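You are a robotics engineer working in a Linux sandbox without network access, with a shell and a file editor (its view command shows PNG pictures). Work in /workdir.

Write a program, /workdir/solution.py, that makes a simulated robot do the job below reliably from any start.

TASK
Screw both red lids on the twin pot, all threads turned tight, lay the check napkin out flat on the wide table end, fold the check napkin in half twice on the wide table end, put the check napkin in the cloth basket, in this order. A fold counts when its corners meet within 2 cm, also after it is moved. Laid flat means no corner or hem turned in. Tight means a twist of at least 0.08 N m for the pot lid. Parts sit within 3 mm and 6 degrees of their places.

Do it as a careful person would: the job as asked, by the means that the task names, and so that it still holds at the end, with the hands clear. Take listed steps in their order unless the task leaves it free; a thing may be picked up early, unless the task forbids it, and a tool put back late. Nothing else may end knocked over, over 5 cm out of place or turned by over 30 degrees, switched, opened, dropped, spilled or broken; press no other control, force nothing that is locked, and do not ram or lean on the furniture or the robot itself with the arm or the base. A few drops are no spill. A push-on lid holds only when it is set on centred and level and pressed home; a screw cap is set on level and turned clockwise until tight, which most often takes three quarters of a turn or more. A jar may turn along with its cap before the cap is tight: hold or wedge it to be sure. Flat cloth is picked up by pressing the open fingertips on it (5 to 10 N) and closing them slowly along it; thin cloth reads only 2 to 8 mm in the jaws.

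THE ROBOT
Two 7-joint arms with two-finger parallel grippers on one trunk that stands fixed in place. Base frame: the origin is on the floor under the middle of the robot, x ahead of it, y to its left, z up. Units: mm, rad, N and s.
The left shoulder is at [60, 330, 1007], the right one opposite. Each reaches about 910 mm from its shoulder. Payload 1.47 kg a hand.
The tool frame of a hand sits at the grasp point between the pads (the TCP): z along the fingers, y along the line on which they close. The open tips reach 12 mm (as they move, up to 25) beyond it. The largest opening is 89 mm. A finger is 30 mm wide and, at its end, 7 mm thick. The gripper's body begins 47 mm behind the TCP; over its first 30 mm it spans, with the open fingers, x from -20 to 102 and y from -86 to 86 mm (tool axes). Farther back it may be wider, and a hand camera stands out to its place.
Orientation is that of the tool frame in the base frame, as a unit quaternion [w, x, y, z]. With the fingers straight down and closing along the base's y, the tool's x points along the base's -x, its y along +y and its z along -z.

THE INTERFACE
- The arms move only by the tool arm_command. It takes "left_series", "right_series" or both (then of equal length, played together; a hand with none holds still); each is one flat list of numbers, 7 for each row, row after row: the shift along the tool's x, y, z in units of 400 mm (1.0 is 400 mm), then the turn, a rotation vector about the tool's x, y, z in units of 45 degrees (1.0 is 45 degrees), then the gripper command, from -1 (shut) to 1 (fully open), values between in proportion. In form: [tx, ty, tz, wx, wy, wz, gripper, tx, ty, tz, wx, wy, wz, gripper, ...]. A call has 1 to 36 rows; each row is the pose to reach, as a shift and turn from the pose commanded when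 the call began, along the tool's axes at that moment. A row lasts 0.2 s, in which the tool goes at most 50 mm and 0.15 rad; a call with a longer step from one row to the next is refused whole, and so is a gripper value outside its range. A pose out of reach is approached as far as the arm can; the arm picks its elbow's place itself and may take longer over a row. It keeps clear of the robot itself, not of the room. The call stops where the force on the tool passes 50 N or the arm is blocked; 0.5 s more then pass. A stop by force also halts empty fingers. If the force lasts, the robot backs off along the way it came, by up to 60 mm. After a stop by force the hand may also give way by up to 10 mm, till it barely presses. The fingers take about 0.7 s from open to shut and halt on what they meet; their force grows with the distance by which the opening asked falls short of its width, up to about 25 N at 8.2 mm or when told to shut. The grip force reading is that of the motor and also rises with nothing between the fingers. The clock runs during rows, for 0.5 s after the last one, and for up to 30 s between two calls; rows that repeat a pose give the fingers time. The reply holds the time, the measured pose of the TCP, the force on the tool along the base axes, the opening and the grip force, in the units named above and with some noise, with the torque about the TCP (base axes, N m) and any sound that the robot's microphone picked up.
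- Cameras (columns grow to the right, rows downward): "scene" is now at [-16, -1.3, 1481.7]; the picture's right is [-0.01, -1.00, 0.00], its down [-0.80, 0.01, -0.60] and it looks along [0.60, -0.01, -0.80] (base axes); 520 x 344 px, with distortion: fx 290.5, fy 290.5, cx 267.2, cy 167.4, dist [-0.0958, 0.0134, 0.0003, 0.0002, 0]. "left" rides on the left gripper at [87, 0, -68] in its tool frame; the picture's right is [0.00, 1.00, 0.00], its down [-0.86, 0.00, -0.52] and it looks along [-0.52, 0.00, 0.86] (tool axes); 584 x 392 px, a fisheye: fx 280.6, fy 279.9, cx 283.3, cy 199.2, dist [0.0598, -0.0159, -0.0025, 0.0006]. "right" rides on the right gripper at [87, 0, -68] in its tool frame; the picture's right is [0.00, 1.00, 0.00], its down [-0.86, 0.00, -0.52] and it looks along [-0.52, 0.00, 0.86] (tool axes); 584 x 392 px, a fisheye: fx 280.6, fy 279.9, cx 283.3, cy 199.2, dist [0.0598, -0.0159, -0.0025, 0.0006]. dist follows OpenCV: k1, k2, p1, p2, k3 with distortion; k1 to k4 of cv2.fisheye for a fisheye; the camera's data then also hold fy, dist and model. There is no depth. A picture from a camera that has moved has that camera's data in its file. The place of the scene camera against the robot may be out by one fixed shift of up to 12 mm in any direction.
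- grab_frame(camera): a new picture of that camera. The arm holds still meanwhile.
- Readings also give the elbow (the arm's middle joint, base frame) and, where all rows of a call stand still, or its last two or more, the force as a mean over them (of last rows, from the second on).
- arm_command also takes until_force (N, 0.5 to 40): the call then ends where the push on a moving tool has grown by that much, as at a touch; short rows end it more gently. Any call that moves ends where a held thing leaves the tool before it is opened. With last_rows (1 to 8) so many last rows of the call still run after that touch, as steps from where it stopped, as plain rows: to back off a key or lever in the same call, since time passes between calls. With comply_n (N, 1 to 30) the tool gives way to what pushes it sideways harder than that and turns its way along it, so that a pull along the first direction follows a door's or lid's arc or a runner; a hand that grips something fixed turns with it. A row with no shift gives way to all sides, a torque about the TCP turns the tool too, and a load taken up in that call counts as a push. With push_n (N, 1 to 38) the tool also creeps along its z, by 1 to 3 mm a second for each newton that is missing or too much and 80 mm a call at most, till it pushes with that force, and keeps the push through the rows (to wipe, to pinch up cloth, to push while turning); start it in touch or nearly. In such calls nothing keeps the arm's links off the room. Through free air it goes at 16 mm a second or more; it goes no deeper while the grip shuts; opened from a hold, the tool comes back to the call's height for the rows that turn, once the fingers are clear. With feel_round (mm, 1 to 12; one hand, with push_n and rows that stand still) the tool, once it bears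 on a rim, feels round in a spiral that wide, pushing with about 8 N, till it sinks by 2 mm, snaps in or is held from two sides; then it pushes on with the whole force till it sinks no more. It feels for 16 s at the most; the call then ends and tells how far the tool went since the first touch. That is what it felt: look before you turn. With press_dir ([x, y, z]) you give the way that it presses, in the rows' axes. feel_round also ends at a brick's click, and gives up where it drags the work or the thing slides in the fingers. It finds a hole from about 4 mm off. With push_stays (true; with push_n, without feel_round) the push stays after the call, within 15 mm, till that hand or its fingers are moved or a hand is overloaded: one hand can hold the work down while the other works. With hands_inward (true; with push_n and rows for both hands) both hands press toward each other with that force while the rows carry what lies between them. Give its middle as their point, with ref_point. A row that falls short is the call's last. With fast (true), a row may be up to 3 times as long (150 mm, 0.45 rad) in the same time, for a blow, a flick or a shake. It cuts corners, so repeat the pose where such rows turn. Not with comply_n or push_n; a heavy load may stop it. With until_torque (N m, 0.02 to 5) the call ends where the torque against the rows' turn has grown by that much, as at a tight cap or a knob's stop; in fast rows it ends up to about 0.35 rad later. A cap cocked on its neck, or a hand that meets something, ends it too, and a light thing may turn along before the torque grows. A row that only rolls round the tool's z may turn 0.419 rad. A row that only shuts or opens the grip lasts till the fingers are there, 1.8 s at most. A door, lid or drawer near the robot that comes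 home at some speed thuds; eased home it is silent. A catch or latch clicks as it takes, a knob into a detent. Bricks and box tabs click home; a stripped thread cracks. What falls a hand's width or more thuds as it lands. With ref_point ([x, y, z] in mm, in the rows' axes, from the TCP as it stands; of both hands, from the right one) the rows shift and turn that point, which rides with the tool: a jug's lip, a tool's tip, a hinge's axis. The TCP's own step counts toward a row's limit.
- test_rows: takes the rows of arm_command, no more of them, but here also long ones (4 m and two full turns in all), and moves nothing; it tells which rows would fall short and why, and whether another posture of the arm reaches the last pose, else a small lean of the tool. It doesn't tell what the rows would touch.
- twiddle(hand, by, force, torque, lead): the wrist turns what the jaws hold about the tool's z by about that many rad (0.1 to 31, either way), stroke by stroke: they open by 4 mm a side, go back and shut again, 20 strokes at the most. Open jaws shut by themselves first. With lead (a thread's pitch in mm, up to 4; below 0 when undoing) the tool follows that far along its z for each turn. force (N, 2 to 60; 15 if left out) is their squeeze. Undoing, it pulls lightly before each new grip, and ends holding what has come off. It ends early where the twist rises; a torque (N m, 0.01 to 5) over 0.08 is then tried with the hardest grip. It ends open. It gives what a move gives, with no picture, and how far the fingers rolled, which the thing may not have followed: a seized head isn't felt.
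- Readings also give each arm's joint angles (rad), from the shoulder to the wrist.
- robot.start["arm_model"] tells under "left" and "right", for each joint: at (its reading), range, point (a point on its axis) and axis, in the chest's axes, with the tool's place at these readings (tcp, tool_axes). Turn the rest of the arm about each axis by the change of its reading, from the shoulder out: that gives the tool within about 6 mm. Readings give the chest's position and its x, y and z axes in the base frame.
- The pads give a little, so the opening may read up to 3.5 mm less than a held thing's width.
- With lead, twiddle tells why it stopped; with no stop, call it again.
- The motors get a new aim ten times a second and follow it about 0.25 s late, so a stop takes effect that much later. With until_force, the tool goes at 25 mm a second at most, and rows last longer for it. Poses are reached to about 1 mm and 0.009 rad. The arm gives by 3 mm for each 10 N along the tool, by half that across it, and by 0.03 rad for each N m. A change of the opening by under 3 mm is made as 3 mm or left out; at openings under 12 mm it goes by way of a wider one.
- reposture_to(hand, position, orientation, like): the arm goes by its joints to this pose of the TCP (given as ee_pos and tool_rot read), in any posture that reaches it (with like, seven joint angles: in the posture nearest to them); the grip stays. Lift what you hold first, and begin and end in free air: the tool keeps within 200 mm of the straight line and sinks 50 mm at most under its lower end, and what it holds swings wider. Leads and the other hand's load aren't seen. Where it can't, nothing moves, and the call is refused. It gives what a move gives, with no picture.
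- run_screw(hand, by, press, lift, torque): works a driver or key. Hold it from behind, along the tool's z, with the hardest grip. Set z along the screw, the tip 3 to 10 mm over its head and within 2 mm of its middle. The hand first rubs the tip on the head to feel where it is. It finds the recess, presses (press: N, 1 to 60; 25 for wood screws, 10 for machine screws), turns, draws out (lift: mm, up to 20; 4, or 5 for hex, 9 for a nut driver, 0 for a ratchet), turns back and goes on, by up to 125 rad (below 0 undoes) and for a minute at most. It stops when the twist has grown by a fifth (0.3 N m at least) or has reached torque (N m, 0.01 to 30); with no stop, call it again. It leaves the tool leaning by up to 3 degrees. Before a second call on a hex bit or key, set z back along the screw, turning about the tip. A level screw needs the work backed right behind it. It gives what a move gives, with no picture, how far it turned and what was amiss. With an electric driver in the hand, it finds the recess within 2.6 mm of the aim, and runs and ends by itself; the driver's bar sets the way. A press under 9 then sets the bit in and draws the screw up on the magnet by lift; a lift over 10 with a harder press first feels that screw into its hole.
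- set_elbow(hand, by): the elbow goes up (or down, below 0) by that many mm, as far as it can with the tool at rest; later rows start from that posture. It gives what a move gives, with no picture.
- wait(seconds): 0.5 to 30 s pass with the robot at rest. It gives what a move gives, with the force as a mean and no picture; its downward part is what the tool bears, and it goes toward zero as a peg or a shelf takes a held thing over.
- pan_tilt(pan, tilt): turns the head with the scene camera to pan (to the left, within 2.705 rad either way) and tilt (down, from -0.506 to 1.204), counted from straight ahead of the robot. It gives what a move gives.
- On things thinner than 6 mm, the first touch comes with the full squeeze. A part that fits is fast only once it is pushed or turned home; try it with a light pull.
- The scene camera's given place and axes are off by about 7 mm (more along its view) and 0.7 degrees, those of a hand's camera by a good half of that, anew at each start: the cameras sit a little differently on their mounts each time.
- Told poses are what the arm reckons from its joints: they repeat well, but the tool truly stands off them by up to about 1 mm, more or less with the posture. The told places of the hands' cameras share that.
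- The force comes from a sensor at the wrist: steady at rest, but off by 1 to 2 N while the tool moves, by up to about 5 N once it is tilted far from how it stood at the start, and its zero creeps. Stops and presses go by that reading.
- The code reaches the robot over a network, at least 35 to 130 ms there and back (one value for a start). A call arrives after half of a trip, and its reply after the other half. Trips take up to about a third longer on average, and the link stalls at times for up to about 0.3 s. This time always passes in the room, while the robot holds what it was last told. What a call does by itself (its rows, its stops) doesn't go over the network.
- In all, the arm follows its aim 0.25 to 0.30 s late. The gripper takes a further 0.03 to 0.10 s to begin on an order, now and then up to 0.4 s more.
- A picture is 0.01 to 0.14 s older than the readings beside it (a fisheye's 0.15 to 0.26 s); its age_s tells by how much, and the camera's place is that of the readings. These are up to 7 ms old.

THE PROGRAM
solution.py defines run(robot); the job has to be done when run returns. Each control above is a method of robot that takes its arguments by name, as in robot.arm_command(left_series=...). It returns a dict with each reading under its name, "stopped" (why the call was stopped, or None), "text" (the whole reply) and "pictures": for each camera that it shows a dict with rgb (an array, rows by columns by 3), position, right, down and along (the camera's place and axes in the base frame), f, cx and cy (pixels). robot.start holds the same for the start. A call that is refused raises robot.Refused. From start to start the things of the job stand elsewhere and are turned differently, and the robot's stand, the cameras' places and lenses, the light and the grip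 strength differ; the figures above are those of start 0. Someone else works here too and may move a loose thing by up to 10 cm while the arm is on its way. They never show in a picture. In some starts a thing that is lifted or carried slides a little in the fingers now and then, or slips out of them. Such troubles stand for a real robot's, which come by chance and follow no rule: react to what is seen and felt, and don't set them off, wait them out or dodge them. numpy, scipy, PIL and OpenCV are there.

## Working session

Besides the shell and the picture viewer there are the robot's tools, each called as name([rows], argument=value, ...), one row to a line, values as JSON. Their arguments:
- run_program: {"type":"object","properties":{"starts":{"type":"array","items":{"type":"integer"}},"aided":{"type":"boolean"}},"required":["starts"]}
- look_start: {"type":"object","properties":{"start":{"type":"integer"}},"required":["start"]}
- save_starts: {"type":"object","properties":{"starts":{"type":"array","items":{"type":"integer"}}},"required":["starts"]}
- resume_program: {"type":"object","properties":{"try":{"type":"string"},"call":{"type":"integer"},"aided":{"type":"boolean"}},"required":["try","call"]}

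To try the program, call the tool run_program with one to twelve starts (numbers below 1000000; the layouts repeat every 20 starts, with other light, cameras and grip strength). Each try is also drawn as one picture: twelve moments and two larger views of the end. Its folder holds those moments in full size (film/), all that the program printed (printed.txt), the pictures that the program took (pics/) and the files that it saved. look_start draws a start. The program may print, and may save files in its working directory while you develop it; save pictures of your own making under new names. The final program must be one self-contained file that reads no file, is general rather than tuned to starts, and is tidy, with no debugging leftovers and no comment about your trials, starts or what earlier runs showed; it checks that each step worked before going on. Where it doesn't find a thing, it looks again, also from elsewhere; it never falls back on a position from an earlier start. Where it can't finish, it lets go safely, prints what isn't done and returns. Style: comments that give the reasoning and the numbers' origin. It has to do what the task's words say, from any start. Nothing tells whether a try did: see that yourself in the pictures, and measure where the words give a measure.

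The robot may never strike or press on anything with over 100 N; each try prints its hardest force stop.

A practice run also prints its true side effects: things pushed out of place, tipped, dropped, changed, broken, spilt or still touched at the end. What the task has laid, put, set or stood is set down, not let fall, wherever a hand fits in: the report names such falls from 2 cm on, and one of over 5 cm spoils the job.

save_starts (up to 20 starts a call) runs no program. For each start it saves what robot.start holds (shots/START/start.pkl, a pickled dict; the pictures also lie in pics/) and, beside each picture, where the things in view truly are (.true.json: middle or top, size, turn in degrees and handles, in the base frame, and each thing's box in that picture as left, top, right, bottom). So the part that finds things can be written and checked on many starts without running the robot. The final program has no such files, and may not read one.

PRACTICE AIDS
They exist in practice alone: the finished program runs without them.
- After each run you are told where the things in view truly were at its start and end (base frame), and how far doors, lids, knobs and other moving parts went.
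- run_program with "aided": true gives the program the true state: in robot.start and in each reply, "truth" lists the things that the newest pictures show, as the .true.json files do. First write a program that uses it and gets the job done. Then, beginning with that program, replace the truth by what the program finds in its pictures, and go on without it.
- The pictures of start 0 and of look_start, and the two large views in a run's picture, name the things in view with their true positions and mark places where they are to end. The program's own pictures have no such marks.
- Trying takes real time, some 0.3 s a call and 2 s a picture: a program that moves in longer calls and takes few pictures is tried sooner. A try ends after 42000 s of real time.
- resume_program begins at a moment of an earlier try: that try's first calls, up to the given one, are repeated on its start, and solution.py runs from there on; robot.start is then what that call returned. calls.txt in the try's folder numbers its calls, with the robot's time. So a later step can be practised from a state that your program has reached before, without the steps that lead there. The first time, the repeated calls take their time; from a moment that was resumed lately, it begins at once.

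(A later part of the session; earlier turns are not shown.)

```bash
cd /workdir; cat src/35_survey.py src/50_napvision.py
```

```text
# ---------------------------------------------------------------- seeing the table

def pale(plan):
    """Cells of the napkin's or the basket's colours: neither red, green, blue nor black."""
    return plan.seen & (np.abs(plan.redness - 0.07) < 0.3) & (plan.blueness < 0.12) & (plan.rgb[..., 1] > 28)


def cloth_mask(plan):
    """The cells that show the napkin; none if it isn't in view."""
    light = pale(plan)
    inner = plan.shrunk(light, 3)
    # The checks swing the blueness by 0.05 to 0.2 (root mean square), the basket's weave by under 0.02.
    swing = plan.mean(plan.blueness, inner, 2) - plan.mean(plan.blueness, inner, 10)
    yellow = inner & (plan.blueness < -0.45) & (swing < -0.04) & (plan.mean(swing ** 2, inner, 10) > 0.06 ** 2)
    if plan.area(yellow) < 300:
        return np.zeros_like(light)
    # The napkin's white and yellow share one tint, and the basket's is 0.09 redder. The blurred
    # border with the table is redder too, so it is taken back in afterward.
    tint = plan.redness + 0.16 * plan.blueness
    own = light & (plan.mean(tint, light, 1.5) < np.median(tint[yellow]) + 0.045)
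    # No part of the napkin is farther than a check and a half from yellow, unlike floor and robot.
    own = plan.opened(own & plan.grown(yellow, 22), 5)
    return ndimage.binary_fill_holes(best_patch(plan.closed(light & plan.grown(own, 3), 4), yellow))


def footprint(plan, mask, height):
    """The outline on the table of an upright thing that high, from its silhouette in a plan."""
    low = cv2.convexHull(plan.xy[mask].astype(np.float32))[:, 0]
    high = plan.view.onto(np.column_stack([low, np.full(len(low), plan.z)]), plan.z + height)
    _, shared = cv2.intersectConvexConvex(low, high.astype(np.float32))
    return (low if shared is None else shared[:, 0]).astype(float)


def basket_cells(plan):
    return pale(plan) & (plan.blueness < -0.22) & ~plan.grown(cloth_mask(plan), 6)


def tray_cells(plan, within):
    green = plan.opened(within & plan.seen & (plan.redness < -0.3) & (plan.blueness < -0.1), 4)
    return green & best_patch(plan.closed(green, 90))    # the pot, 72 wide, splits the tray in two


def depth_in(outline, place):
    """How far inside an outline a place lies; negative outside."""
    return cv2.pointPolygonTest(np.float32(outline), tuple(map(float, place)), True)


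class Layout:
    """What stands where on the table: the tray toward the right hand, the basket toward the left."""

    def __init__(self):
        self.front = None                  # x of the table's front edge
        self.tray = self.basket = None     # footprints
        self.pot = []                      # the middles of its necks

    def survey(self, view, centre, half):
        plan = Plan(view, centre, half, TABLE_Z, 2.0)
        wood = plan.opened(plan.seen & (plan.redness > 0.6), 12)
        if plan.area(wood) < 200 * 200:
            raise Setback("the table is not in view")
        # The lower third of the columns' first wood: fingers or cloth hide the edge in some of them.
        front = float(np.percentile(plan.xy[wood.argmax(0), 0, 0][wood.any(0)], 35))
        top = plan.inside(plan.xy[wood]) & (np.abs(plan.xy[..., 0] - front - TABLE_DEPTH / 2) < TABLE_DEPTH / 2 + 15)
        green = tray_cells(plan, top)
        tan = best_patch(plan.opened(top & basket_cells(plan), 24))
        if plan.area(green) < 70 * 70 or plan.area(tan) < 100 * 100:
            raise Setback("the tray or the basket is not in view")
        self.front = front
        self.tray, self.basket = footprint(plan, green, TRAY_HEIGHT), footprint(plan, tan, BASKET_HEIGHT)

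    @property
    def gap(self):
        return self.basket[:, 1].min() - self.tray[:, 1].max()

    def spot(self, behind, aside=0.0):
        """The place that far behind the front edge and to the left of the gap's middle."""
        return np.array([self.front + behind, self.tray[:, 1].max() + self.gap / 2 + aside])

    def has_room(self, pose):
        """Whether a hand can come down there: on the table, off the walls of tray and basket, off the pot."""
        def box(xs, y, z):
            return np.array([(pose.tip + pose.rotation.apply([xs[i], side * y, z]))[:2]
                             for i, side in ((0, 1), (0, -1), (1, -1), (1, 1))])

        fingers = box((-15, 15), pose.opening / 2 + 9, 0)
        # The knuckles and the camera begin 72 mm up, a little lower than the pot's lids.
        housing = box((-22, 104), pose.opening / 2 + 44, -72)
        depths = np.array([[depth_in(outline, point) for point in fingers] for outline in (self.tray, self.basket)])
        return (fingers[:, 0].min() > self.front - 4 and ((depths.max(1) < -3) | (depths.min(1) > 14)).all()
                and all(depth_in(housing, neck) < -LID_RADIUS - 5 for neck in self.pot))


# ---------------------------------------------------------------- seeing the napkin

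PINCH = 32.0    # opening before a pinch: it gathers a pleat half as high


class Napkin:
    """The napkin's outline as one view shows it."""

    def __init__(self, view, centre, half, height=2.0):
        self.plan = Plan(view, centre, half, TABLE_Z + height)
        self.mask = cloth_mask(self.plan)
        self.area = self.plan.area(self.mask)
        if self.area < 50 * 50:
            raise Setback("the napkin is not in view")
        contour = max(cv2.findContours(self.mask.astype(np.uint8), cv2.RETR_EXTERNAL, cv2.CHAIN_APPROX_NONE)[0], key=len)
        self.outline = self.plan.xy[contour[:, 0, 1], contour[:, 0, 0]]
        self.middle = self.plan.xy[self.mask].mean(0)

    def extreme(self, direction):
        return self.outline[(self.outline @ direction).argmax()]

    def tips(self):
        """The outline's pointed places, sharpest first: a free corner has a quarter of cloth round it."""
        share = self.plan.at(self.plan.mean(self.mask | ~self.plan.seen, np.ones_like(self.mask), 7), self.outline)
        found = []
        for index in np.argsort(share):
            if (not found or share[index] < 0.42) and all(distance(self.outline[index], other) > 45 for other in found):
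                found.append(self.outline[index])
        return found

    def corner_toward(self, direction):
        return max(self.tips(), key=lambda place: place @ direction)

    def corners(self):
        """Where the outline's four straight sides meet: near left, near right, far right, far left."""
        box = cv2.boxPoints(cv2.minAreaRect(self.outline.astype(np.float32))).astype(float)
        box = box[np.argsort([-bearing(corner - box.mean(0)) % 360 for corner in box])][[2, 1, 0, 3]]
        lines = []
        for start, end, opposite in zip(box, np.roll(box, -1, 0), np.roll(box, -2, 0)):
            along = (self.outline - start) @ (end - start) / distance(start, end) ** 2
            inward = (self.outline - end) @ (opposite - end) / distance(opposite, end) ** 2
            side = self.outline[(np.abs(along - 0.5) < 0.42) & (inward < 0.4)]
            if len(side) < 20:
                return box
            line = cv2.fitLine(side.astype(np.float32), cv2.DIST_HUBER, 1.0, 0.01, 0.01).ravel()
            lines.append([*across(line[:2]), across(line[:2]) @ line[2:]])
        pairs = np.stack([np.roll(lines, 1, 0), lines], 1)
        return np.linalg.solve(pairs[..., :2], pairs[..., 2:])[..., 0]

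    def aligned(self, direction):
        """A layer that is 1 where the checks run along and across that direction, -1 where aslant."""
        plan, inner = self.plan, self.plan.shrunk(self.mask, 3)
        slopes = np.gradient(plan.mean(plan.blueness, inner, 1.5))
        # Four times the angle makes the four sides of a check alike.
        angle = 4 * (np.arctan2(slopes[1], slopes[0]) - np.radians(bearing(direction)))
        cosine, sine = (plan.mean(part(angle), np.hypot(*slopes) ** 2 * inner, 10) for part in (np.cos, np.sin))
        # On flat cloth the slopes agree by 0.3; where they agree by less, the direction counts less.
        return self.mask * cosine / np.maximum(np.hypot(cosine, sine), 0.2)

    def misfit(self, size):
        """How the outline differs from a full rectangle of that size (along y, along x).

        Returns by how much the two side hems and the near and far ones are too long, and how
        far the cloth stays from each corner."""
        corners = self.corners()
        sides = np.linalg.norm(corners - np.roll(corners, -1, 0), axis=1) - [*size, *size]
        return sides, np.linalg.norm(self.outline - corners[:, None], axis=2).min(1)

    def pinch_near(self, layout, hand, goal, closings, yaw=None, margin=2):
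        """The pinch nearest to goal, along one of these directions, with both fingertips wholly on cloth."""
        places = goal + np.moveaxis(np.mgrid[-70:71:2, -70:71:2], 0, -1).reshape(-1, 2)
        places = places[np.argsort(np.linalg.norm(places - goal, axis=1))]
        cloth, options = self.plan.shrunk(self.mask, margin), []
        for closing in closings:
            pads = np.array([side * (PINCH / 2 + depth) * closing + width * across(closing) for side in (1, -1)
                             for depth in (0, FINGER_THICKNESS) for width in np.linspace(-0.5, 0.5, 5) * FINGER_WIDTH])
            fits = places[self.plan.at(cloth, places[:, None] + pads).min(1) > 0.5]
            for place in np.concatenate([fits[:20], fits[20::25]]):
                with suppress(Setback):
                    pose = pinch_pose(layout, hand, place, closing, yaw=yaw)
                    # A leaning finger holds with its corner only: 3 degrees count as a millimetre.
                    options.append((distance(place, goal) + np.hypot(*pose.lean) / 3, pose))
                    break
        if not options:
            raise Setback("no place to pinch the napkin")
        return min(options, key=lambda option: option[0])[1]


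def lowest_corner(views, place):
    """A point some 25 mm up the lowest corner of the napkin that hangs over that place.

    The napkin is where all views show yellow; this is tried level by level."""
    points = []
    for z in TABLE_Z + np.arange(90, 380, 3):
        plans = [Plan(view, place, 110, z, 2.0) for view in views]
        yellow = plans[0].opened(np.all([pale(plan) & (plan.blueness < -0.45) for plan in plans], 0), 4)
        points += [(*point, z) for point in plans[0].xy[yellow]]
    if len(points) < 100:
        raise Setback("the hanging napkin is not in view")
    points = np.array(points)
    return points[np.linalg.norm(points - points[:15].mean(0), axis=1) < 32].mean(0)


def pinch_pose(layout, hand, place, closing, opening=PINCH, yaw=None):
    """The hand on the table at that place, turned near that yaw or else with its camera to the left.

    Both fingertips must touch, so the hand may lean only about the line on which they close."""
    turn = arm_bearing(hand, place)
    outward = across(closing) * np.sign(across(closing) @ heading(turn))
    first = jaw_yaw(closing, 225 + turn if yaw is None else yaw)
    for yaw in (first, first - 180, first + 180):
        for lean in range(0, 46, 2):
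            pose = Pose(above(place, FINGER_WIDTH / 2 * np.sin(np.radians(lean))), yaw, lean * outward, opening)
            if within_reach(hand, pose):
                if 10 < yaw - turn < 350 and layout.has_room(pose):
                    return pose
                break
    raise Setback("no room or reach for a pinch")
```

```bash
cd /workdir; cat src/60_spread.py src/70_fold.py src/80_basket.py
```

```text
# ---------------------------------------------------------------- holding the napkin

AHEAD, LEFTWARD = np.array([1.0, 0.0]), np.array([0.0, 1.0])
ANY_WAY = heading(np.arange(0, 180, 15))
HELD = 0.7          # the jaws read 1.6 or more with cloth between them, and 0 without


def overview(body, layout):
    """The napkin from high over the gap, or from other sides if need be; the layout is renewed too."""
    centre = layout.spot(TABLE_DEPTH / 2)
    for hand, height, lean in (("right", 420, 20), ("left", 440, 20), ("right", 520, 28)):
        with suppress(Setback):
            view = body.look_at(hand, above(layout.spot(120), 0), height, lean=lean, alone=True)
            # A napkin that lies on the tray or in the basket may hide them; they then keep their places.
            with suppress(Setback):
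                layout.survey(view, centre, (260, 560))
            return Napkin(view, centre, (250, 520))
    raise Setback("the napkin is nowhere in view")


def close_look(body, hand, place, alone=False):
    """The napkin round that place, from straight above so that raised cloth isn't seen displaced."""
    return Napkin(body.look_at(hand, above(place, 0), 260, lean=12, alone=alone), place, 170)


def check_held(body, *hands):
    if any(body.opening(hand) < HELD for hand in hands):
        raise Setback("the napkin is not in the fingers")


def touch_down(body, poses):
    """Bring the open fingertips down, ever slower, to just over the cloth."""
    body.move({hand: [leaning(hand, pose.shifted([0, 0, 90])), pose.shifted([0, 0, 22]), pose.shifted([0, 0, 5])]
               for hand, pose in poses.items()}, rows=2)


def pinch(body, poses, force=6):
    """Press the open fingertips on the cloth and close them slowly along it."""
    touch_down(body, poses)
    body.move({hand: [body.pose(hand), replace(body.pose(hand), opening=0)] for hand in poses}, rows=5, push_n=force)
    check_held(body, *poses)


def carried(body, hand, place, height, yaw=None):
    """The hand with its fingertips there, upright or leaning ahead as far as reach demands."""
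    pose = replace(body.pose(hand), tip=above(place, height), lean=(0.0, 0.0))
    return leaning(hand, pose if yaw is None else replace(pose, yaw=yaw), AHEAD)


def carry_both(body, layout, span, stations, yaws=None, aside=0.0, **how):
    """Take both hands, span apart, through stations of (distance behind the front edge, height)."""
    body.move({hand: [carried(body, hand, layout.spot(behind, aside + side * span / 2), height, (yaws or {}).get(hand))
                      for behind, height in stations] for hand, side in SIDE.items()}, **how)
    check_held(body, *SIDE)


def hand_span(body):
    return distance(body.pose("left").tip, body.pose("right").tip)


def let_go(body, *hands, away=(0.0, 0.0)):
    """Open just enough to free the pleat, and rise off it."""
    body.grip(hands, PINCH + 14)
    body.move({hand: [leaning(hand, body.pose(hand).shifted([*away, 60]))] for hand in hands}, step=25)


def part_hands(body, *hands):
    """Hands that stand close move sideways first, or their cameras would meet as they turn."""
    if hands and hand_span(body) < 260:
        body.move({hand: [leaning(hand, body.pose(hand).shifted([0, 260 / len(hands) * SIDE[hand], 50]))] for hand in hands})


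def put_down(body, layout):
    """After a setback: lay what is held on the middle of the table, and clear the hands away."""
    holding = [hand for hand in SIDE if body.asked[hand] == 0 and body.opening(hand) >= HELD]
    empty = [hand for hand in SIDE if hand not in holding]
    if empty:
        let_go(body, *empty)
        part_hands(body, *empty)
        body.park(*empty)
    if holding:
        tips = {hand: body.pose(hand).tip for hand in holding}
        middle = np.mean(list(tips.values()), 0)
        narrow = min(1.0, (layout.gap - 160) / hand_span(body))
        body.move({hand: [carried(body, hand, layout.spot(170) + narrow * (tip - middle)[:2], height)
                          for height in (max(middle[2] - TABLE_Z, 70), 20)] for hand, tip in tips.items()}, step=25)
        let_go(body, *holding)
        part_hands(body, *holding)


# ---------------------------------------------------------------- spreading the napkin

NEAR_HEM = 25.0     # where the spread napkin begins, behind the table's front edge
OVERHANG = 30.0


def hang(body, layout, behind, height, yaws=None):
    """Hang the napkin taut between the hands; returns how far apart they then are."""
    poses = {hand: body.pose(hand) for hand in SIDE}
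    # Unless told otherwise the hands turn as the line between them does, so that the cloth isn't twisted.
    turn = 90 - bearing(poses["left"].tip - poses["right"].tip)
    yaws = {hand: np.clip(pose.yaw + turn, 70, 290) for hand, pose in poses.items()} | (yaws or {})
    carry_both(body, layout, hand_span(body) - 10, [(150, max(height, 220)), (behind, height)], yaws, step=35)
    carry_both(body, layout, DIAGONAL, [(behind, height)], step=5, until_force=1.5)
    return hand_span(body)


def pinch_tip(body, layout, hand, near, choose, closings, yaw=None):
    """Pinch the tip that choose picks from a close look near that place.

    With one fingertip on more layers than the other a pinch fails; it is then tried another way."""
    for attempt in range(3):
        napkin = close_look(body, hand, near)
        near = choose(napkin)
        pose = napkin.pinch_near(layout, hand, near, closings, yaw, margin=2 + 4 * attempt)
        with suppress(Setback):
            return pinch(body, {hand: pose})
        let_go(body, hand)
        closings = heading(pose.yaw + np.arange(-45, 46, 15))
    raise Setback("the pinch takes no cloth")


def catch_lowest(body, layout, holder):
    """Hang the napkin from one hand, over the table, and shut the other on its lowest corner."""
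    free = OTHER[holder]
    place, toward = layout.spot(max(100, 620 - layout.front)), heading(-65 * SIDE[free])

    def level(tip, back, aside=0):
        return Pose(tip + [*aside * across(toward) - back * toward, 0], 180 + bearing(toward), 88 * toward, OPEN)

    held = body.pose(holder)
    body.move({holder: [leaning(holder, held.shifted([0, 0, 60])),
                        leaning(holder, Pose(above(place, 620), np.clip(held.yaw, 90, 270)))],
               free: body.way_to(free, parked(free))}, step=35)
    body.straighten(free)
    views = []
    for aside in (-110, 110):
        body.go(free, level(above(place, 200), 150, aside * SIDE[free]), rest=3)
        views.append(body.look(free))
    corner = lowest_corner(views, place)
    body.go(free, level(corner, 110), step=35)
    body.go(free, level(corner, -25), step=20)
    body.grip([free], 0, rows=5)
    check_held(body, holder, free)


def take_diagonal(body, layout, tip):
    """From a pinch near that place, end with two opposite corners stretched between the hands.

    What hangs lowest is always a corner, and from a corner it is the opposite one."""
    holder = "left" if tip[1] > layout.spot(0)[1] else "right"
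    body.park(OTHER[holder])
    pinch_tip(body, layout, holder, tip, lambda napkin: min(napkin.tips(), key=lambda place: distance(place, tip)), ANY_WAY)
    for corners in range(1, 5):
        catch_lowest(body, layout, holder)
        # A caught corner leaves the jaws on the camera's side, which so must face the other hand.
        span = hang(body, layout, 150, 400, {hand: 180 - 90 * side for hand, side in SIDE.items()})
        if corners > 1 and span > DIAGONAL - 95:
            return
        body.grip([holder], OPEN)
        holder = OTHER[holder]
    raise Setback("found no two opposite corners")


def take_long_hem(body, layout):
    """Lay the stretched diagonal down, and move one hand on to the corner of the upper half.

    Drawn over the front edge, the two free corners come last and so lie out flat."""
    carry_both(body, layout, hand_span(body) - 15, [(-60, 290), (-60, 110), (230, 95)], step=25, rest=2)
    flaps = Napkin(View(body.picture("scene")), layout.spot(130), (170, 280))
    corners = {hand: flaps.corner_toward(heading(180 - 35 * side)) for hand, side in SIDE.items()}
    hems = {hand: unit(body.pose(OTHER[hand]).tip[:2] - corner) for hand, corner in corners.items()}
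    # Where the halves overlap, the checks run along the upper one's hems.
    overlap = np.mean(list(corners.values()), 0) + np.array([[x, y] for x in (80, 95, 110) for y in (-30, 0, 30)])
    hand = max(SIDE, key=lambda hand: flaps.plan.at(flaps.aligned(hems[hand]), overlap).mean())
    let_go(body, hand)
    pinch_tip(body, layout, hand, corners[hand], lambda napkin: napkin.corner_toward(heading(180 - 35 * SIDE[hand])),
              heading(bearing(hems[hand]) + np.array([90, 80, 100, 70, 110])), bearing(hems[hand]))
    # Each grip lies 15 to 45 mm in from its corner.
    if not LONG - 100 < hang(body, layout, 245, SHORT + 20, {OTHER[hand]: 180 + 90 * SIDE[hand]}) < LONG:
        raise Setback("the hands hold no long hem")


def take_near_hem(body, layout, napkin):
    """Pinch the two near corners of a napkin that is spread already."""
    ends = dict(zip(("left", "right"), napkin.corners()))
    along = unit(ends["left"] - ends["right"])
    square = heading(bearing(across(along)) + np.array([0, -10, 10]))
    pinch(body, {hand: napkin.pinch_near(layout, hand, end, square, 180 + 90 * SIDE[hand]) for hand, end in ends.items()})


def lay_ahead(body, layout):
    """Draw the hanging napkin over the table's front edge, which smooths it, and set its hem down."""
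    far = NEAR_HEM + SHORT - 15
    carry_both(body, layout, hand_span(body) - 8, [(-25, 225), (far - 35, 40), (far, 8)], step=22)
    let_go(body, *SIDE, away=(15, 0))


def lay_back(body, layout):
    """Draw the hanging napkin toward the robot, till the pinched hem can hang over the front edge."""
    span = hand_span(body) - 6
    carry_both(body, layout, span, [(245, SHORT + 20)], step=35, rest=2)
    carry_both(body, layout, span, [(225, 225), (60, 70), (-OVERHANG, 20)], step=22)
    let_go(body, *SIDE, away=(-10, 0))


def draw_out(body, layout, napkin):
    """Press near the far corners and slide them to their places; the near hem trails over the edge."""
    far = dict(zip(("right", "left"), napkin.corners()[2:]))
    along, half = unit(far["left"] - far["right"]), distance(*far.values()) / 2
    ends = {hand: pinch_pose(layout, hand, layout.spot(NEAR_HEM + SHORT - 24, side * (half - 57)), LEFTWARD, yaw=180)
            for hand, side in SIDE.items()}
    starts = {hand: replace(end, tip=np.array([*far[hand] - 60 * SIDE[hand] * along + 24 * across(along), end.tip[2]]))
              for hand, end in ends.items()}
    touch_down(body, starts)
    body.move({hand: [body.pose(hand), body.pose(hand).shifted(ends[hand].tip - starts[hand].tip)] for hand in SIDE},
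              rows=4, step=8, push_n=4)
    body.move({hand: [leaning(hand, body.pose(hand).shifted([0, 0, 50]))] for hand in SIDE}, step=25)


def is_flat(napkin):
    """A hem turned in is a strip of 20 mm or more, and a corner turned in leaves a gap of 15."""
    sides, gaps = napkin.misfit((LONG, SHORT))
    return napkin.area > 0.97 * LONG * SHORT and np.abs(sides).max() < 12 and gaps.max() < 11


def spread(body, layout):
    """Work from any heap to a flat napkin, and return its view."""
    for attempt in range(6):
        try:
            napkin = overview(body, layout)
            if is_flat(napkin):
                return napkin
            if attempt % 2 and napkin.area > 0.85 * LONG * SHORT:
                take_near_hem(body, layout, napkin)
                hang(body, layout, -25, SHORT + 15)
                lay_ahead(body, layout)
                take_near_hem(body, layout, overview(body, layout))
                hang(body, layout, 245, SHORT + 20)
            else:
                take_long_hem(body, layout, napkin.tips()[0])
            lay_back(body, layout)
            draw_out(body, layout, overview(body, layout))
        except Setback as setback:
            print("spreading:", setback)
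            put_down(body, layout)
    raise Setback("the napkin doesn't come to lie flat")


# ---------------------------------------------------------------- folding

# A pinch raises a crest. Pinched at both ends of its middle line and lifted, the napkin hangs
# doubled with its corners level, and drawn out along the table it lies folded.

DRAG = 55.0    # a lay is this much longer than what hangs


def in_step(poses):
    """The poses, all leant ahead as far as the farthest needs, so that the hands keep their distance."""
    for extra in range(0, 60, 2):
        leant = {hand: replace(pose, lean=np.add(pose.lean, extra * AHEAD)) for hand, pose in poses.items()}
        if all(within_reach(hand, pose) for hand, pose in leant.items()):
            return leant
    raise Setback("out of the arms' reach")


def carry(body, grips, stations, **how):
    """Take the hands from their grips through stations of (level shift, height, further lean)."""
    legs = [in_step({hand: Pose(above(pose.tip[:2] + shift, height), pose.yaw, np.add(pose.lean, lean))
                     for hand, pose in grips.items()}) for shift, height, lean in stations]
    body.move({hand: [leg[hand] for leg in legs] for hand in grips}, **how)
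    check_held(body, *grips)


def leave_crest(body, hands, onward):
    """Let go of the crest and rise; leaving onward tips it over to its own side."""
    body.grip(hands, 16)
    body.move({hand: [leaning(hand, body.pose(hand).shifted([*onward, rise]), AHEAD) for rise in (22, 80)]
               for hand in hands}, step=15)


def lay_doubled(body, grips, depth, start, direction, lean):
    """Lift the crest till the halves hang, that deep, shift it by start and lay it out that way."""
    carry(body, grips, [(0, depth + 12, 0), (start, depth + 8, 0)], step=25, rest=2)
    # Hems that land steeply buckle and tuck under, so they graze the table at 1 in 2 and bend back.
    # In the end they slide, which draws all layers taut.
    carry(body, grips, [(start + share * (depth + DRAG) * direction, height, -share ** 2 * lean * direction)
                        for share, height in ((0.22, depth - 20), (0.43, depth - 52), (0.85, depth / 5), (1, 6 + lean / 5))],
          step=16)
    leave_crest(body, grips, 25 * direction)


def fold_lengthwise(body, layout, napkin):
    """Fold the flat napkin into a strip that lies along the table's front edge."""
    near_left, near_right, far_right, far_left = napkin.corners()
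    ends = {"left": (near_left + far_left) / 2, "right": (near_right + far_right) / 2}
    along = unit(ends["left"] - ends["right"])
    grips = {hand: pinch_pose(layout, hand, end - 22 * SIDE[hand] * along, across(along))
             for hand, end in ends.items()}
    pinch(body, grips)
    start = (layout.front + NEAR_HEM + 15 + SHORT / 2 + DRAG - napkin.middle[0]) * AHEAD
    lay_doubled(body, grips, SHORT / 2, start, across(along), 30)


def fold_crosswise(body, layout, napkin):
    """Fold the strip in half. The hands stand one behind the other, their cameras turned outward."""
    near_left, near_right, far_right, far_left = napkin.corners()
    along, hems = unit(far_left + near_left - far_right - near_right), (far_left + far_right) / 2
    # The sweep stays within the gap and near the robot's middle, where both arms reach.
    middle = layout.spot(0)[1]
    start = np.clip(-130, middle - 175, middle - 95)
    far = "left" if start > -140 else "right"
    near = OTHER[far]
    # A wider, lighter pinch takes the lower layer along too. The near hand leans out of the way.
    grips = {far: pinch_pose(layout, far, hems + 17 * across(along), along, 42, yaw=180),
             near: Pose(above(hems + (SHORT / 2 - 15) * across(along), 3), jaw_yaw(along, 180 - 180 * SIDE[near]),
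                        -12 * across(along), 42)}
    body.move({hand: [leaning(hand, pose.shifted([0, 150 * SIDE[hand], 130]))] for hand, pose in grips.items()})
    pinch(body, grips, force=4)
    lay_doubled(body, grips, LONG / 2, (start - hems[1]) * LEFTWARD, along, 0)
    part_hands(body, *SIDE)


# ---------------------------------------------------------------- the basket

WALL_AND_FINGER = 27.0    # from the outside of the basket's rim to the middle of shut fingers at its wall


def find_basket(body, layout):
    """The basket's middle and its long axis, pointing left, from its rim seen from above."""
    guess = layout.basket.mean(0)
    plan = Plan(body.look_at("left", above(guess, BASKET_HEIGHT), 330, lean=15), guess, (190, 250), TABLE_Z + BASKET_HEIGHT)
    tan = basket_cells(plan) & (plan.xy[..., 0] > layout.front - 10)
    tan = best_patch(plan.opened(ndimage.binary_fill_holes(tan), 40))
    if plan.area(tan) < 0.8 * BASKET_SIZE.prod():
        raise Setback("the basket is not in full view")
    box = cv2.boxPoints(cv2.minAreaRect(plan.xy[tan].astype(np.float32))).astype(float)
    axis = unit(max(box[1] - box[0], box[2] - box[1], key=np.linalg.norm))
    return box.mean(0), axis * np.sign(axis[1])


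def make_room(body, layout):
    """Draw the basket aside by its far wall if the gap is too narrow for the spread napkin."""
    by = min(LONG + 45 - layout.gap, 40)    # the basket may be 50 mm out of place
    if by > 10:
        middle, axis = find_basket(body, layout)
        wall = middle + (BASKET_SIZE[0] / 2 - WALL_AND_FINGER) * axis
        inside = Pose(above(wall - 15 * axis, 18), jaw_yaw(axis, 180))
        body.go("left", inside.shifted([0, 0, 60]), inside, step=25)
        pulled = replace(inside, tip=above(wall + by * LEFTWARD, 18))
        body.go("left", pulled, step=6)
        body.go("left", pulled.shifted([0, -10, 0]), pulled.shifted([0, -10, 70]), step=25)


def put_in_basket(body, layout, napkin):
    """Take the folded napkin by the middle of its crest and draw it over the rim into the basket.

    Kept low, the layers lie on each other all the way; hanging free, they would slip apart."""
    middle, axis = find_basket(body, layout)
    near_left, near_right, far_right, far_left = napkin.corners()
    onward = unit(near_left + far_left - near_right - far_right)
    grip = pinch_pose(layout, "left", (near_left + far_left) / 2 - 14 * onward, onward, 44, yaw=180)
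    pinch(body, {"left": grip}, force=3)
    wall = middle - 126 * axis - grip.tip[:2]
    held = {"left": replace(grip, yaw=jaw_yaw(axis, 180), lean=(0.0, 0.0))}
    carry(body, held, [(wall + travel * axis, height, 0)
                       for travel, height in ((-35, 62), (90, 62), (180, 35), (222, 13))], step=16)
    leave_crest(body, ["left"], 8 * axis)
```

```bash
cd /workdir; cat dev/hook.py dev/c1.py dev/c2.py dev/lg2.sh dev/sv.py dev/raw.py dev/t.py dev/build.sh dev/rb.sh; cat /tmp/x.py
```

```text
# ======== DEV HOOK (not part of the final program)
import pickle, time as _time
np.set_printoptions(suppress=True, linewidth=220, precision=1)
_LOG=[]; _N=[0]; _T0=_time.time()
def log(*a):
    if not _LOG: _LOG.append(open('log.txt','w'))
    _print(*a,file=_LOG[0],flush=True)
_print=print
def print(*a): _print(*a); log('PRINT',*a)
def truth(b,name): return [t for t in b.readings.get('truth') or [] if t['name']==name]
def tline(b):
    if not b.readings.get('truth'): return ''
    if getattr(b,'stage','lids')=='lids':
        return ' | '+' '.join(f"{t['name'][-3:]}{[int(v) for v in t['centre']]}{t['yaw']:.0f}/{t['tilt']}".replace(' ','') for t in b.readings['truth'] if 'pot' in t['name'] and 'tray' not in t['name'])
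    t=truth(b,'check napkin')
    return f" | {np.array(t[0]['own_corners']).astype(int).tolist()} top{t[0]['top_z']:.0f} o{t[0]['lies_open']}".replace(', ',',') if t else ''
_send=Body.send
def send(b,series,options):
    r=_send(b,series,options); _N[0]+=1; s=f"#{_N[0]} t={b.readings['clock']:.1f} "
    for h in series:
        p=b.pose(h); g=series[h][-1]
        s+=f"{h[0].upper()}{np.round(p.tip-[0,0,720]).astype(int).tolist()} y{p.yaw:.0f} l{np.round(p.lean).astype(int).tolist()} e{distance(p.tip,g.tip):.1f} op{b.opening(h)} F{b.force(h).tolist()} tz{b.twist(h)} j={np.round(b.readings[h+'_joint angles'],1).tolist()} ".replace(', ',',')
    snd=[l for l in b.readings['text'].split('\n') if 'sound' in l or 'heard' in l or 'short' in l]
    log(s,options or '',('ASKED' if 'asked' in r else r[:200]) if r else '',snd or '',tline(b).strip()); return r
Body.send=send
_pic=Body.picture
def picture(b,camera):
    r=b.robot.grab_frame(camera=camera); _N[0]+=1
    if 'truth' in r: b.readings['truth']=r['truth']
    p=r['pictures'][camera]
    pickle.dump({'pic':p,'readings':{k:v for k,v in b.readings.items() if k not in('pictures','arm_model')},'mount':b.mount,'camera':camera},open(f'v{_N[0]:03d}_{camera}.pkl','wb'))
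    log(f'#{_N[0]} pic',camera); return p
Body.picture=picture
_init=Body.__init__
def init(b,robot):
    _init(b,robot)
    if not hasattr(robot,'_w'):
        robot._w=1; f=robot.reposture_to
        def g(**k):
            _N[0]+=1; h=k['hand']
            try: r=f(**k)
            except robot.Refused as e: log(f'#{_N[0]} reposture REFUSED',e); raise
            log(f'#{_N[0]} t={r["clock"]:.1f} reposture',h,b.readings[h+'_joint angles'],r[h+'_joint angles'],r['stopped'] or ''); return r
        robot.reposture_to=g
    for h in SIDE:
        if b.readings[h+'_finger_force']>8: b.asked[h]=0 if b.opening(h)<20 else 45
Body.__init__=init

def start(robot):
    b=Body(robot); b.stage='nap'; L=Layout()
    if robot.start['clock']<0.1:
        b.park('left','right'); robot.pan_tilt(pan=0,tilt=0.92); _N[0]+=1
        L.survey(View(b.picture('scene')),(620,0),(380,850))
        for p in truth(b,'twin pot'): L.pot=[np.array(p['centre'][:2])+s*41*heading(p['yaw']) for s in (1,-1)]
    else:
        L.front,L.tray,L.basket,*pot=map(np.array,STATE['L']); L.pot=list(pot[0]) if pot else []
        b.mount={h:np.array(m) for h,m in STATE['mount'].items()}; b.mount_fit={h:1 for h in SIDE}
    return b,L
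def keep(b,L): pickle.dump({'L':(L.front,L.tray.round(1).tolist(),L.basket.round(1).tolist(),np.round(L.pot,1).tolist()),'mount':{h:m.tolist() for h,m in b.mount.items()}},open('state.pkl','wb'))
def report(n):
    s,g=n.misfit((0,0)); log('SEEN',n.corners().round().astype(int).tolist(),'sides',s.round().astype(int).tolist(),'gaps',g.round().astype(int).tolist(),'area',round(n.area/LONG/SHORT,3))
_ov=overview
def overview(b,L):
    n=_ov(b,L); keep(b,L); log('gap',round(L.gap),L.spot(0).round()); report(n); return n
def _named(f):
    def g(*a,**k):
        log('>>',f.__name__); return f(*a,**k)
    return g
for _k in 'take_diagonal catch_lowest take_long_hem take_near_hem lay_ahead lay_back draw_out put_down fold_lengthwise fold_crosswise put_in_basket make_room'.split(): globals()[_k]=_named(globals()[_k])
def spreadof(b):
    t=truth(b,'check napkin')
    if t:
        c=np.array(t[0]['own_corners']); return np.linalg.norm(c[:,None]-c,axis=2).round(1)[np.triu_indices(4,1)].tolist()
_le=lid_edge
def lid_edge(v,p):
    r=_le(v,p); log('edge',round(r,1)); return r
_hi=home_in
def home_in(*a):
    r=_hi(*a); log('home',np.round(r,1)); return r
_hang=hang
def hang(b,*a):
    r=_hang(b,*a); t=truth(b,'check napkin'); s=''
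    if t:
        c=np.array(t[0]['own_corners'])
        for h in SIDE:
            d=np.linalg.norm(c-b.pose(h).tip,axis=1); s+=f' {h[0]}:c{d.argmin()}@{d.min():.0f}'
    log('HANG',round(r),s); return r
_pn=Napkin.pinch_near
def _pn2(n,L,hand,goal,*a,**k):
    r=_pn(n,L,hand,goal,*a,**k); log('GOAL',hand,np.round(goal).astype(int).tolist(),'->',np.round(r.tip[:2]).astype(int).tolist(),round(r.yaw)); return r
Napkin.pinch_near=_pn2
_lc=lowest_corner
def lowest_corner(*a):
    r=_lc(*a); log('LOWEST',np.round(r).astype(int).tolist()); return r
def run(robot):
    b,L=start(robot)
    try:
        overview(b,L); make_room(b,L)
        n=spread(b,L); print('flat',b.readings['clock'],truth(b,'check napkin')[0]['lies_open'])
        fold_lengthwise(b,L,n); n=overview(b,L); print('fold1',spreadof(b))
        fold_crosswise(b,L,n); n=overview(b,L); print('fold2',spreadof(b)); b.park('right')
        put_in_basket(b,L,n); b.look_at('left',above(L.basket.mean(0),0),300,lean=15); print('basket',spreadof(b))
    except Setback as e: print('SETBACK',e)
    print(b.readings['clock'],round(_time.time()-_T0))
def run(robot):
    global OVERHANG
    b,L=start(robot)
    OVERHANG=[15,30,45][int(abs(robot.start['left_ee_pos'][0])*10)%3]; print('overhang',OVERHANG)
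    try:
        n=overview(b,L); make_room(b,L)
        take_diagonal(b,L,n.tips()[0]); take_long_hem(b,L); lay_back(b,L); draw_out(b,L,overview(b,L))
        n=overview(b,L); print('flat?',is_flat(n),b.readings['clock'],truth(b,'check napkin')[0]['lies_open'],spreadof(b))
    except Setback as e: print('SETBACK',e)
    print(b.readings['clock'],round(_time.time()-_T0))
#!/bin/bash
# lg2.sh RUN [from [to]]: very compact log
sed -n "${2:-1},${3:-\$}p" /workdir/runs/$1/log.txt | grep -v " pic \|reposture" | sed 's/ tz[-0-9.]*//g; s/ F\[[^]]*\]//g; s/ j=\[[^]]*\]//g; s/ l\[0,0\]//g; s/ e[0-5]\.[0-9]//g; s/ t=[0-9.]*//; s/{[^}]*}//; s/ top[0-9]*//; s/  */ /g' | awk '{ i=index($0,"|"); if(i){ t=substr($0,i); if(t==last) $0=substr($0,1,i-1); last=t }; print }' | cut -c1-200
import sys
exec(open('/workdir/dev/t.py').read())
# sv.py cols scale files: plan views of the napkin with true corners
ims=[]
for f in sys.argv[3:]:
    v=view_of(f); t=tr(v,'check napkin'); sc=float(sys.argv[2])
    if v.d['camera']=='scene': im=cv2.resize(v.rgb[:260,100:440,::-1],None,fx=1.6*sc,fy=1.6*sc)
    else:
        c=np.array(t[0]['own_corners']) if t else []; p=Plan(v,t[0]['centre'] if t else v.place,(170,260),722,1/sc); im=np.ascontiguousarray(show(p,None,c,1))
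        for k,q in enumerate(c): cv2.putText(im,str(k),tuple((np.array(im.shape[1::-1])-p.index(q[:2])[::-1]+3).astype(int).tolist()),0,0.45,(255,255,0))
    im=np.ascontiguousarray(im); cv2.putText(im,f[5:],(3,12),0,0.4,(255,255,0)); ims.append(im)
grid(ims,int(sys.argv[1]))
import sys
exec(open('/workdir/dev/t.py').read())
# raw.py cols scale pkls: raw pictures with true corners
ims=[]
for f in sys.argv[3:]:
    v=view_of(f); t=tr(v,'check napkin'); sc=float(sys.argv[2]); im=np.ascontiguousarray(v.rgb[...,::-1])
    if t:
        for k,c in enumerate(t[0]['own_corners']):
            p=tuple(np.clip(v.project(c),-999,999).astype(int).tolist()); cv2.circle(im,p,3,(255,0,0),-1); cv2.putText(im,str(k),(p[0]+4,p[1]),0,0.5,(255,255,0))
    im=cv2.resize(im,None,fx=sc,fy=sc,interpolation=cv2.INTER_AREA); cv2.putText(im,f[9:],(3,12),0,0.4,(255,255,0)); ims.append(im)
grid(ims,int(sys.argv[1]))
import glob,json,pickle,time
for _f in sorted(glob.glob('/workdir/src/*.py')): exec(compile(open(_f).read(),_f,'exec'))
np.set_printoptions(suppress=True, linewidth=200, precision=2)
def pic(png):
    p=json.load(open(png[:-4]+'.json')); p['rgb']=cv2.imread(png)[...,::-1].copy(); return p
def hv(p,err,tcp=None):
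    v=View(p); R=v.axes.T@MOUNT_AXES; t=mounted_view(p,err)
    tcp=v.place-R@MOUNT_PLACE if tcp is None else np.array(tcp)
    return View(p,tcp+R@t.place,t.axes@R.T)
def show(plan,mask=None,pts=(),scale=1):
    im=np.clip(plan.rgb,0,255).astype(np.uint8).copy(); im[~plan.seen]//=3
    if mask is not None:
        cs,_=cv2.findContours(mask.astype(np.uint8),cv2.RETR_LIST,cv2.CHAIN_APPROX_NONE); cv2.drawContours(im,cs,-1,(0,255,255),1)
    for p in pts: cv2.circle(im,tuple(np.round(plan.index(p[:2])[::-1]).astype(int)),2,(0,0,255),-1)
    im=im[::-1,::-1,::-1]
    return cv2.resize(im,None,fx=scale,fy=scale,interpolation=cv2.INTER_AREA)
class FakeRobot:
    def __init__(s,r): s.start=r
_MC={}
def view_of(f,mount=None):
    d=pickle.load(open(f,'rb')); b=Body(FakeRobot({**d['readings'],'pictures':{}})); b.mount=dict(d['mount']) if mount is None else {h:mount for h in SIDE}
    b.mount_fit={h:1 for h in SIDE}; b.picture=lambda c:d['pic']; h=d['camera']
    if h!='scene' and not b.mount[h].any():
        k=f.rsplit('/',1)[0]+f'/pics/000_{h}.png'
        if k not in _MC: _MC[k]=mount_error(pic(k),88.8)[0]
        b.mount[h]=_MC[k]
    v=View(d['pic']) if h=='scene' else b.look(h); v.d=d; v.b=b; return v
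def grid(ims,cols,out='/tmp/m.png'):
    H=max(i.shape[0] for i in ims); W=max(i.shape[1] for i in ims)
    M=np.zeros((H*((len(ims)+cols-1)//cols),W*cols,3),np.uint8)
    for k,i in enumerate(ims): M[k//cols*H:k//cols*H+i.shape[0],k%cols*W:k%cols*W+i.shape[1]]=i
    cv2.imwrite(out,M)
def tr(v,name): return [t for t in v.d['readings'].get('truth') or [] if t['name']==name]
#!/bin/bash
cd /workdir; cat src/*.py "$@" > solution.py; python3 -m py_compile solution.py && rm -rf __pycache__
#!/bin/bash
# rb.sh RUNDIR dev/x.py : build for a resume of that run
cd /workdir; python3 -c "
import pickle,numpy as np; s=pickle.load(open('$1/state.pkl','rb')); print('STATE='+repr({'L':(float(s['L'][0]),*[np.round(x,1).tolist() for x in s['L'][1:]]),'mount':{h:np.array(m).tolist() for h,m in s['mount'].items()}}))" > /tmp/state.py; shift; dev/build.sh dev/hook.py /tmp/state.py "$@"
exec(open('/workdir/dev/t.py').read())
import copy
F=open('/tmp/side.txt').read().split()
def lowest(views,place,toward):
    frame=np.array([[0,0,1],[*across(toward),0],[*-toward,0]])
    A=[];B=[]
    for v in views:
        t=copy.copy(v); t.place=frame@v.place; t.axes=v.axes@frame.T
        c=frame@above(place,250); p=Plan(t,c,(150,200),c[2])
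        y=p.opened(pale(p)&(p.blueness<-0.35)&(p.redness>-0.05),4); m=best_patch(p.closed(y,22),y)&y
        q=p.xy[m]; q=q[q[:,0]<q[:,0].min()+5].mean(0)
        r=unit(np.array([*q,c[2]])@frame-v.place); P=np.eye(3)-np.outer(r,r); A.append(P); B.append(P@v.place)
    x,res=np.linalg.lstsq(np.vstack(A),np.concatenate(B),rcond=None)[:2]
    return x,np.sqrt(res)
for a,b in zip(F[::2],F[1::2]):
    vs=[view_of(a),view_of(b)]; h=vs[0].d['camera']; c=np.array(tr(vs[1],'check napkin')[0]['own_corners'])
    place=vs[0].b.pose(OTHER[h]).tip[:2]
    x,res=lowest(vs,place,heading(-65*SIDE[h]))
    print(a[9:],[v.d['readings'][h+'_elbow'] for v in vs],np.round(vs[1].d['readings'][h+'_joint angles'],1),'err',np.round(x-c[c[:,2].argmin()]),res.round(), 'low',c[:,2].min()-720)
```

```bash
cd /workdir; cp -r src /tmp/src_036; cat src/40_lidvision.py | head -60; grep -n "Napkin(" src/*.py dev/hook.py
```

```text
# ---------------------------------------------------------------- seeing the pot and the lids

LID_YAW = 270.0        # the jaws close along the tray, and the camera is on the left
LID_OPENING = 72.0
LID_GRIP = 1.5         # the fingertips end this far above the lid's lower edge


def lid_red(rgb):
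    """High on a lid's top; lower on the dark red table, the lid's ribbed side and all else."""
    return rgb[..., 0] - 0.7 * rgb[..., 1]


def ring_layers(plan, layer, radius, sectors=24):
    """For every cell as a centre, the layer's values at that radius in each direction."""
    layer = cv2.GaussianBlur(layer.astype(np.float32), (0, 0), 0.8 / plan.cell)
    return np.array([cv2.warpAffine(layer, np.float32([[1, 0, -step[1]], [0, 1, -step[0]]]), layer.shape[::-1])
                     for step in heading(np.arange(sectors) * 360 / sectors) * radius / plan.cell])


def peaks(plan, score, least, apart):
    """Places of the score's maxima that reach least, best first."""
    score, found = score.copy(), []
    while score.max() >= least:
        found.append(plan.xy[np.unravel_index(score.argmax(), score.shape)])
        score[np.linalg.norm(plan.xy - found[-1], axis=-1) < apart] = -np.inf
    return found


def fit_circle(view, centre, z, radius, response):
    """Centre and radius of a level circle near the given one.

    response turns the colours along each spoke (0.2 mm apart) into a peak on the circle."""
    spokes = heading(np.arange(0, 360, 4))
    centre = np.array(centre[:2], float)
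    for window in (3.0, 1.6):
        radii = radius + np.arange(-25, 26) * 0.2
        places = centre + radii[:, None] * spokes[:, None]
        rgb, seen = view.sample(np.dstack([places, np.full(places.shape[:2], z)]))
        strength = np.where(np.abs(radii - radius) <= window, response(rgb), -np.inf)
        good = seen.all(1) & (strength.max(1) > 0.25 * np.median(strength.max(1)))
        if good.mean() < 0.4:
            raise Setback("a round outline is hidden")
        hits = places[np.arange(len(spokes)), strength.argmax(1)][good]
        fit = least_squares(lambda c: np.linalg.norm(hits - c[:2], axis=1) - c[2], [*centre, radius],
                            loss="cauchy", f_scale=0.25).x
        centre, radius = fit[:2], fit[2]
    return centre, radius


def find_lids(view, centre, half, z, doubt=np.inf):
    """Middles of the lids' tops that lie about on the level z; within doubt of it, z is trusted."""
    plan = Plan(view, centre, half, z)
    red = lid_red(plan.rgb)
    # A lid is an evenly red disc whose colour falls off in nearly every direction.
    inner = ring_layers(plan, red, LID_RADIUS - 4)
    outer = ring_layers(plan, np.where(plan.seen, red, 0), LID_RADIUS + 4)
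    score = np.percentile(inner - outer, 20, axis=0)
    score[(np.percentile(inner, 15, axis=0) < 50) | (plan.redness < 0.35)] = 0
    lids = []
src/60_spread.py:19:            return Napkin(view, centre, (250, 520))
src/60_spread.py:25:    return Napkin(body.look_at(hand, above(place, 0), 260, lean=12, alone=alone), place, 170)
src/60_spread.py:172:    flaps = Napkin(View(body.picture("scene")), layout.spot(130), (170, 280))
```

```bash
cd /workdir; ls runs/036_start42 | tr '\n' ' '; dev/lg2.sh 036_start42 | tail -42
```

```text
calls.txt film film.png log.txt pics printed.txt solution.py state.pkl v003_scene.pkl v005_right.pkl v008_left.pkl v014_right.pkl v019_left.pkl v021_left.pkl v030_right.pkl v032_right.pkl v039_scene.pkl v043_left.pkl >> take_diagonal
#12 L[351,442,240] y180 op88.8 
#13 R[454,-45,150] y180 l[12,0] op88.8 
GOAL right [482, -41] -> [510, -21] 330
#15 R[510,-20,6] y330 op32.6 | [[468,123,724],[512,-8,720],[482,-38,721],[575,144,721]] o0.3
#16 R[511,-19,3] y330 op2.2 | [[468,124,725],[509,-15,720],[490,-24,721],[575,144,721]] o0.3
>> catch_lowest
#17 R[622,57,615] y270 l[41,28] op2.2 L[350,439,241] y180 op88.8 | [[704,98,926],[583,51,1123],[624,79,1327],[592,-11,972]] o0.1
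#18 L[456,146,200] y115 l[37,-80] op88.8 | [[700,68,922],[581,51,1124],[623,79,1328],[579,-13,974]] o0.09
#20 L[656,240,201] y115 l[38,-80] op88.8 | [[700,69,922],[582,51,1123],[623,79,1328],[579,-14,974]] o0.09
LOWEST [666, 62, 969]
#22 L[619,162,249] y115 l[37,-79] op88.8 | [[700,69,922],[581,51,1123],[623,79,1328],[579,-14,974]] o0.09
#23 L[677,39,249] y115 l[37,-80] op88.8 | [[701,68,922],[582,51,1123],[623,79,1328],[579,-14,974]] o0.09
#24 L[676,38,250] y115 l[37,-80] op1.5 | [[675,46,920],[582,53,1124],[623,79,1328],[577,-8,974]] o0.08
#25 L[482,238,399] y90 op1.5 R[479,-123,401] y270 op2.2 | [[484,287,1124],[478,-21,970],[465,-106,1117],[480,129,916]] o0.11
#26 L[482,246,400] y90 e56.9 op1.5 R[480,-132,402] y270 e57.8 op2.2 ASKED | [[483,296,1124],[464,-20,979],[466,-114,1113],[477,125,922]] o0.1
HANG 378 l:c0@50 r:c2@24
#27 R[480,-132,400] y270 op88.8 | [[481,297,1124],[524,206,843],[484,284,745],[517,208,909]] o0.11
>> catch_lowest
#28 L[619,57,620] y90 l[38,-19] op1.5 R[351,-441,241] y180 op88.8 | [[620,105,1328],[646,1,1070],[597,68,959],[631,-13,1136]] o0.08
#29 R[458,-33,200] y245 l[37,79] op88.8 | [[620,105,1328],[645,5,1070],[595,83,960],[628,-10,1135]] o0.09
#31 R[656,-125,200] y245 l[37,80] op88.8 | [[620,105,1328],[644,5,1070],[595,83,960],[628,-10,1135]] o0.09
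LOWEST [611, 83, 997]
#33 R[564,-17,277] y245 l[37,80] op88.8 | [[620,105,1328],[644,5,1069],[594,83,960],[628,-10,1135]] o0.09
#34 R[622,105,276] y245 l[37,80] op88.8 | [[620,105,1328],[647,4,1070],[610,95,963],[627,-10,1135]] o0.09
#35 R[622,106,277] y245 l[37,80] op1.5 | [[620,105,1328],[648,4,1070],[624,109,967],[628,-10,1135]] o0.08
#36 L[480,226,400] y90 op1.5 R[480,-111,400] y270 op1.5 | [[481,275,1125],[425,1,932],[480,-140,1115],[488,103,922]] o0.22
#37 L[481,272,400] y90 e31.4 op1.5 R[480,-159,400] y270 e30.4 op1.5 ASKED | [[482,321,1122],[467,10,963],[481,-187,1115],[474,124,936]] o0.09
HANG 431 l:c0@49 r:c2@29
>> take_long_hem
#38 L[560,263,95] y90 op1.5 R[560,-152,94] y270 op1.5 | [[562,312,818],[466,6,731],[561,-180,809],[445,124,729]] o0.28
#40 L[560,263,95] y90 op45.5 | [[557,276,722],[452,-8,731],[560,-181,809],[446,115,729]] o0.35
#41 L[560,264,154] y90 op45.5 
#42 L[440,15,152] y180 l[12,0] op88.8 
GOAL left [454, -10] -> [484, -6] 128
#45 L[484,-6,5] y128 op32.6 | [[558,271,722],[450,-11,731],[561,-180,809],[446,112,729]] o0.35
#46 L[485,-7,1] y127 op6.7 | [[558,270,722],[460,-9,725],[561,-180,809],[444,108,729]] o0.35
#47 L[571,148,282] y99 l[-1,2] e12.0 op1.9 R[578,-32,306] y269 l[1,3] e13.5 op1.5 | [[534,192,721],[556,155,987],[578,-60,1020],[525,-34,732]] o0.14
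#48 L[572,148,282] y99 l[-1,2] e155.4 op1.9 R[578,-31,306] y269 l[1,3] e158.9 op1.5 ASKED | [[534,191,721],[556,156,987],[578,-59,1019],[524,-33,732]] o0.14
HANG 181 l:c1@23 r:c2@29
PRINT SETBACK the hands hold no long hem
PRINT 145.2 936
```

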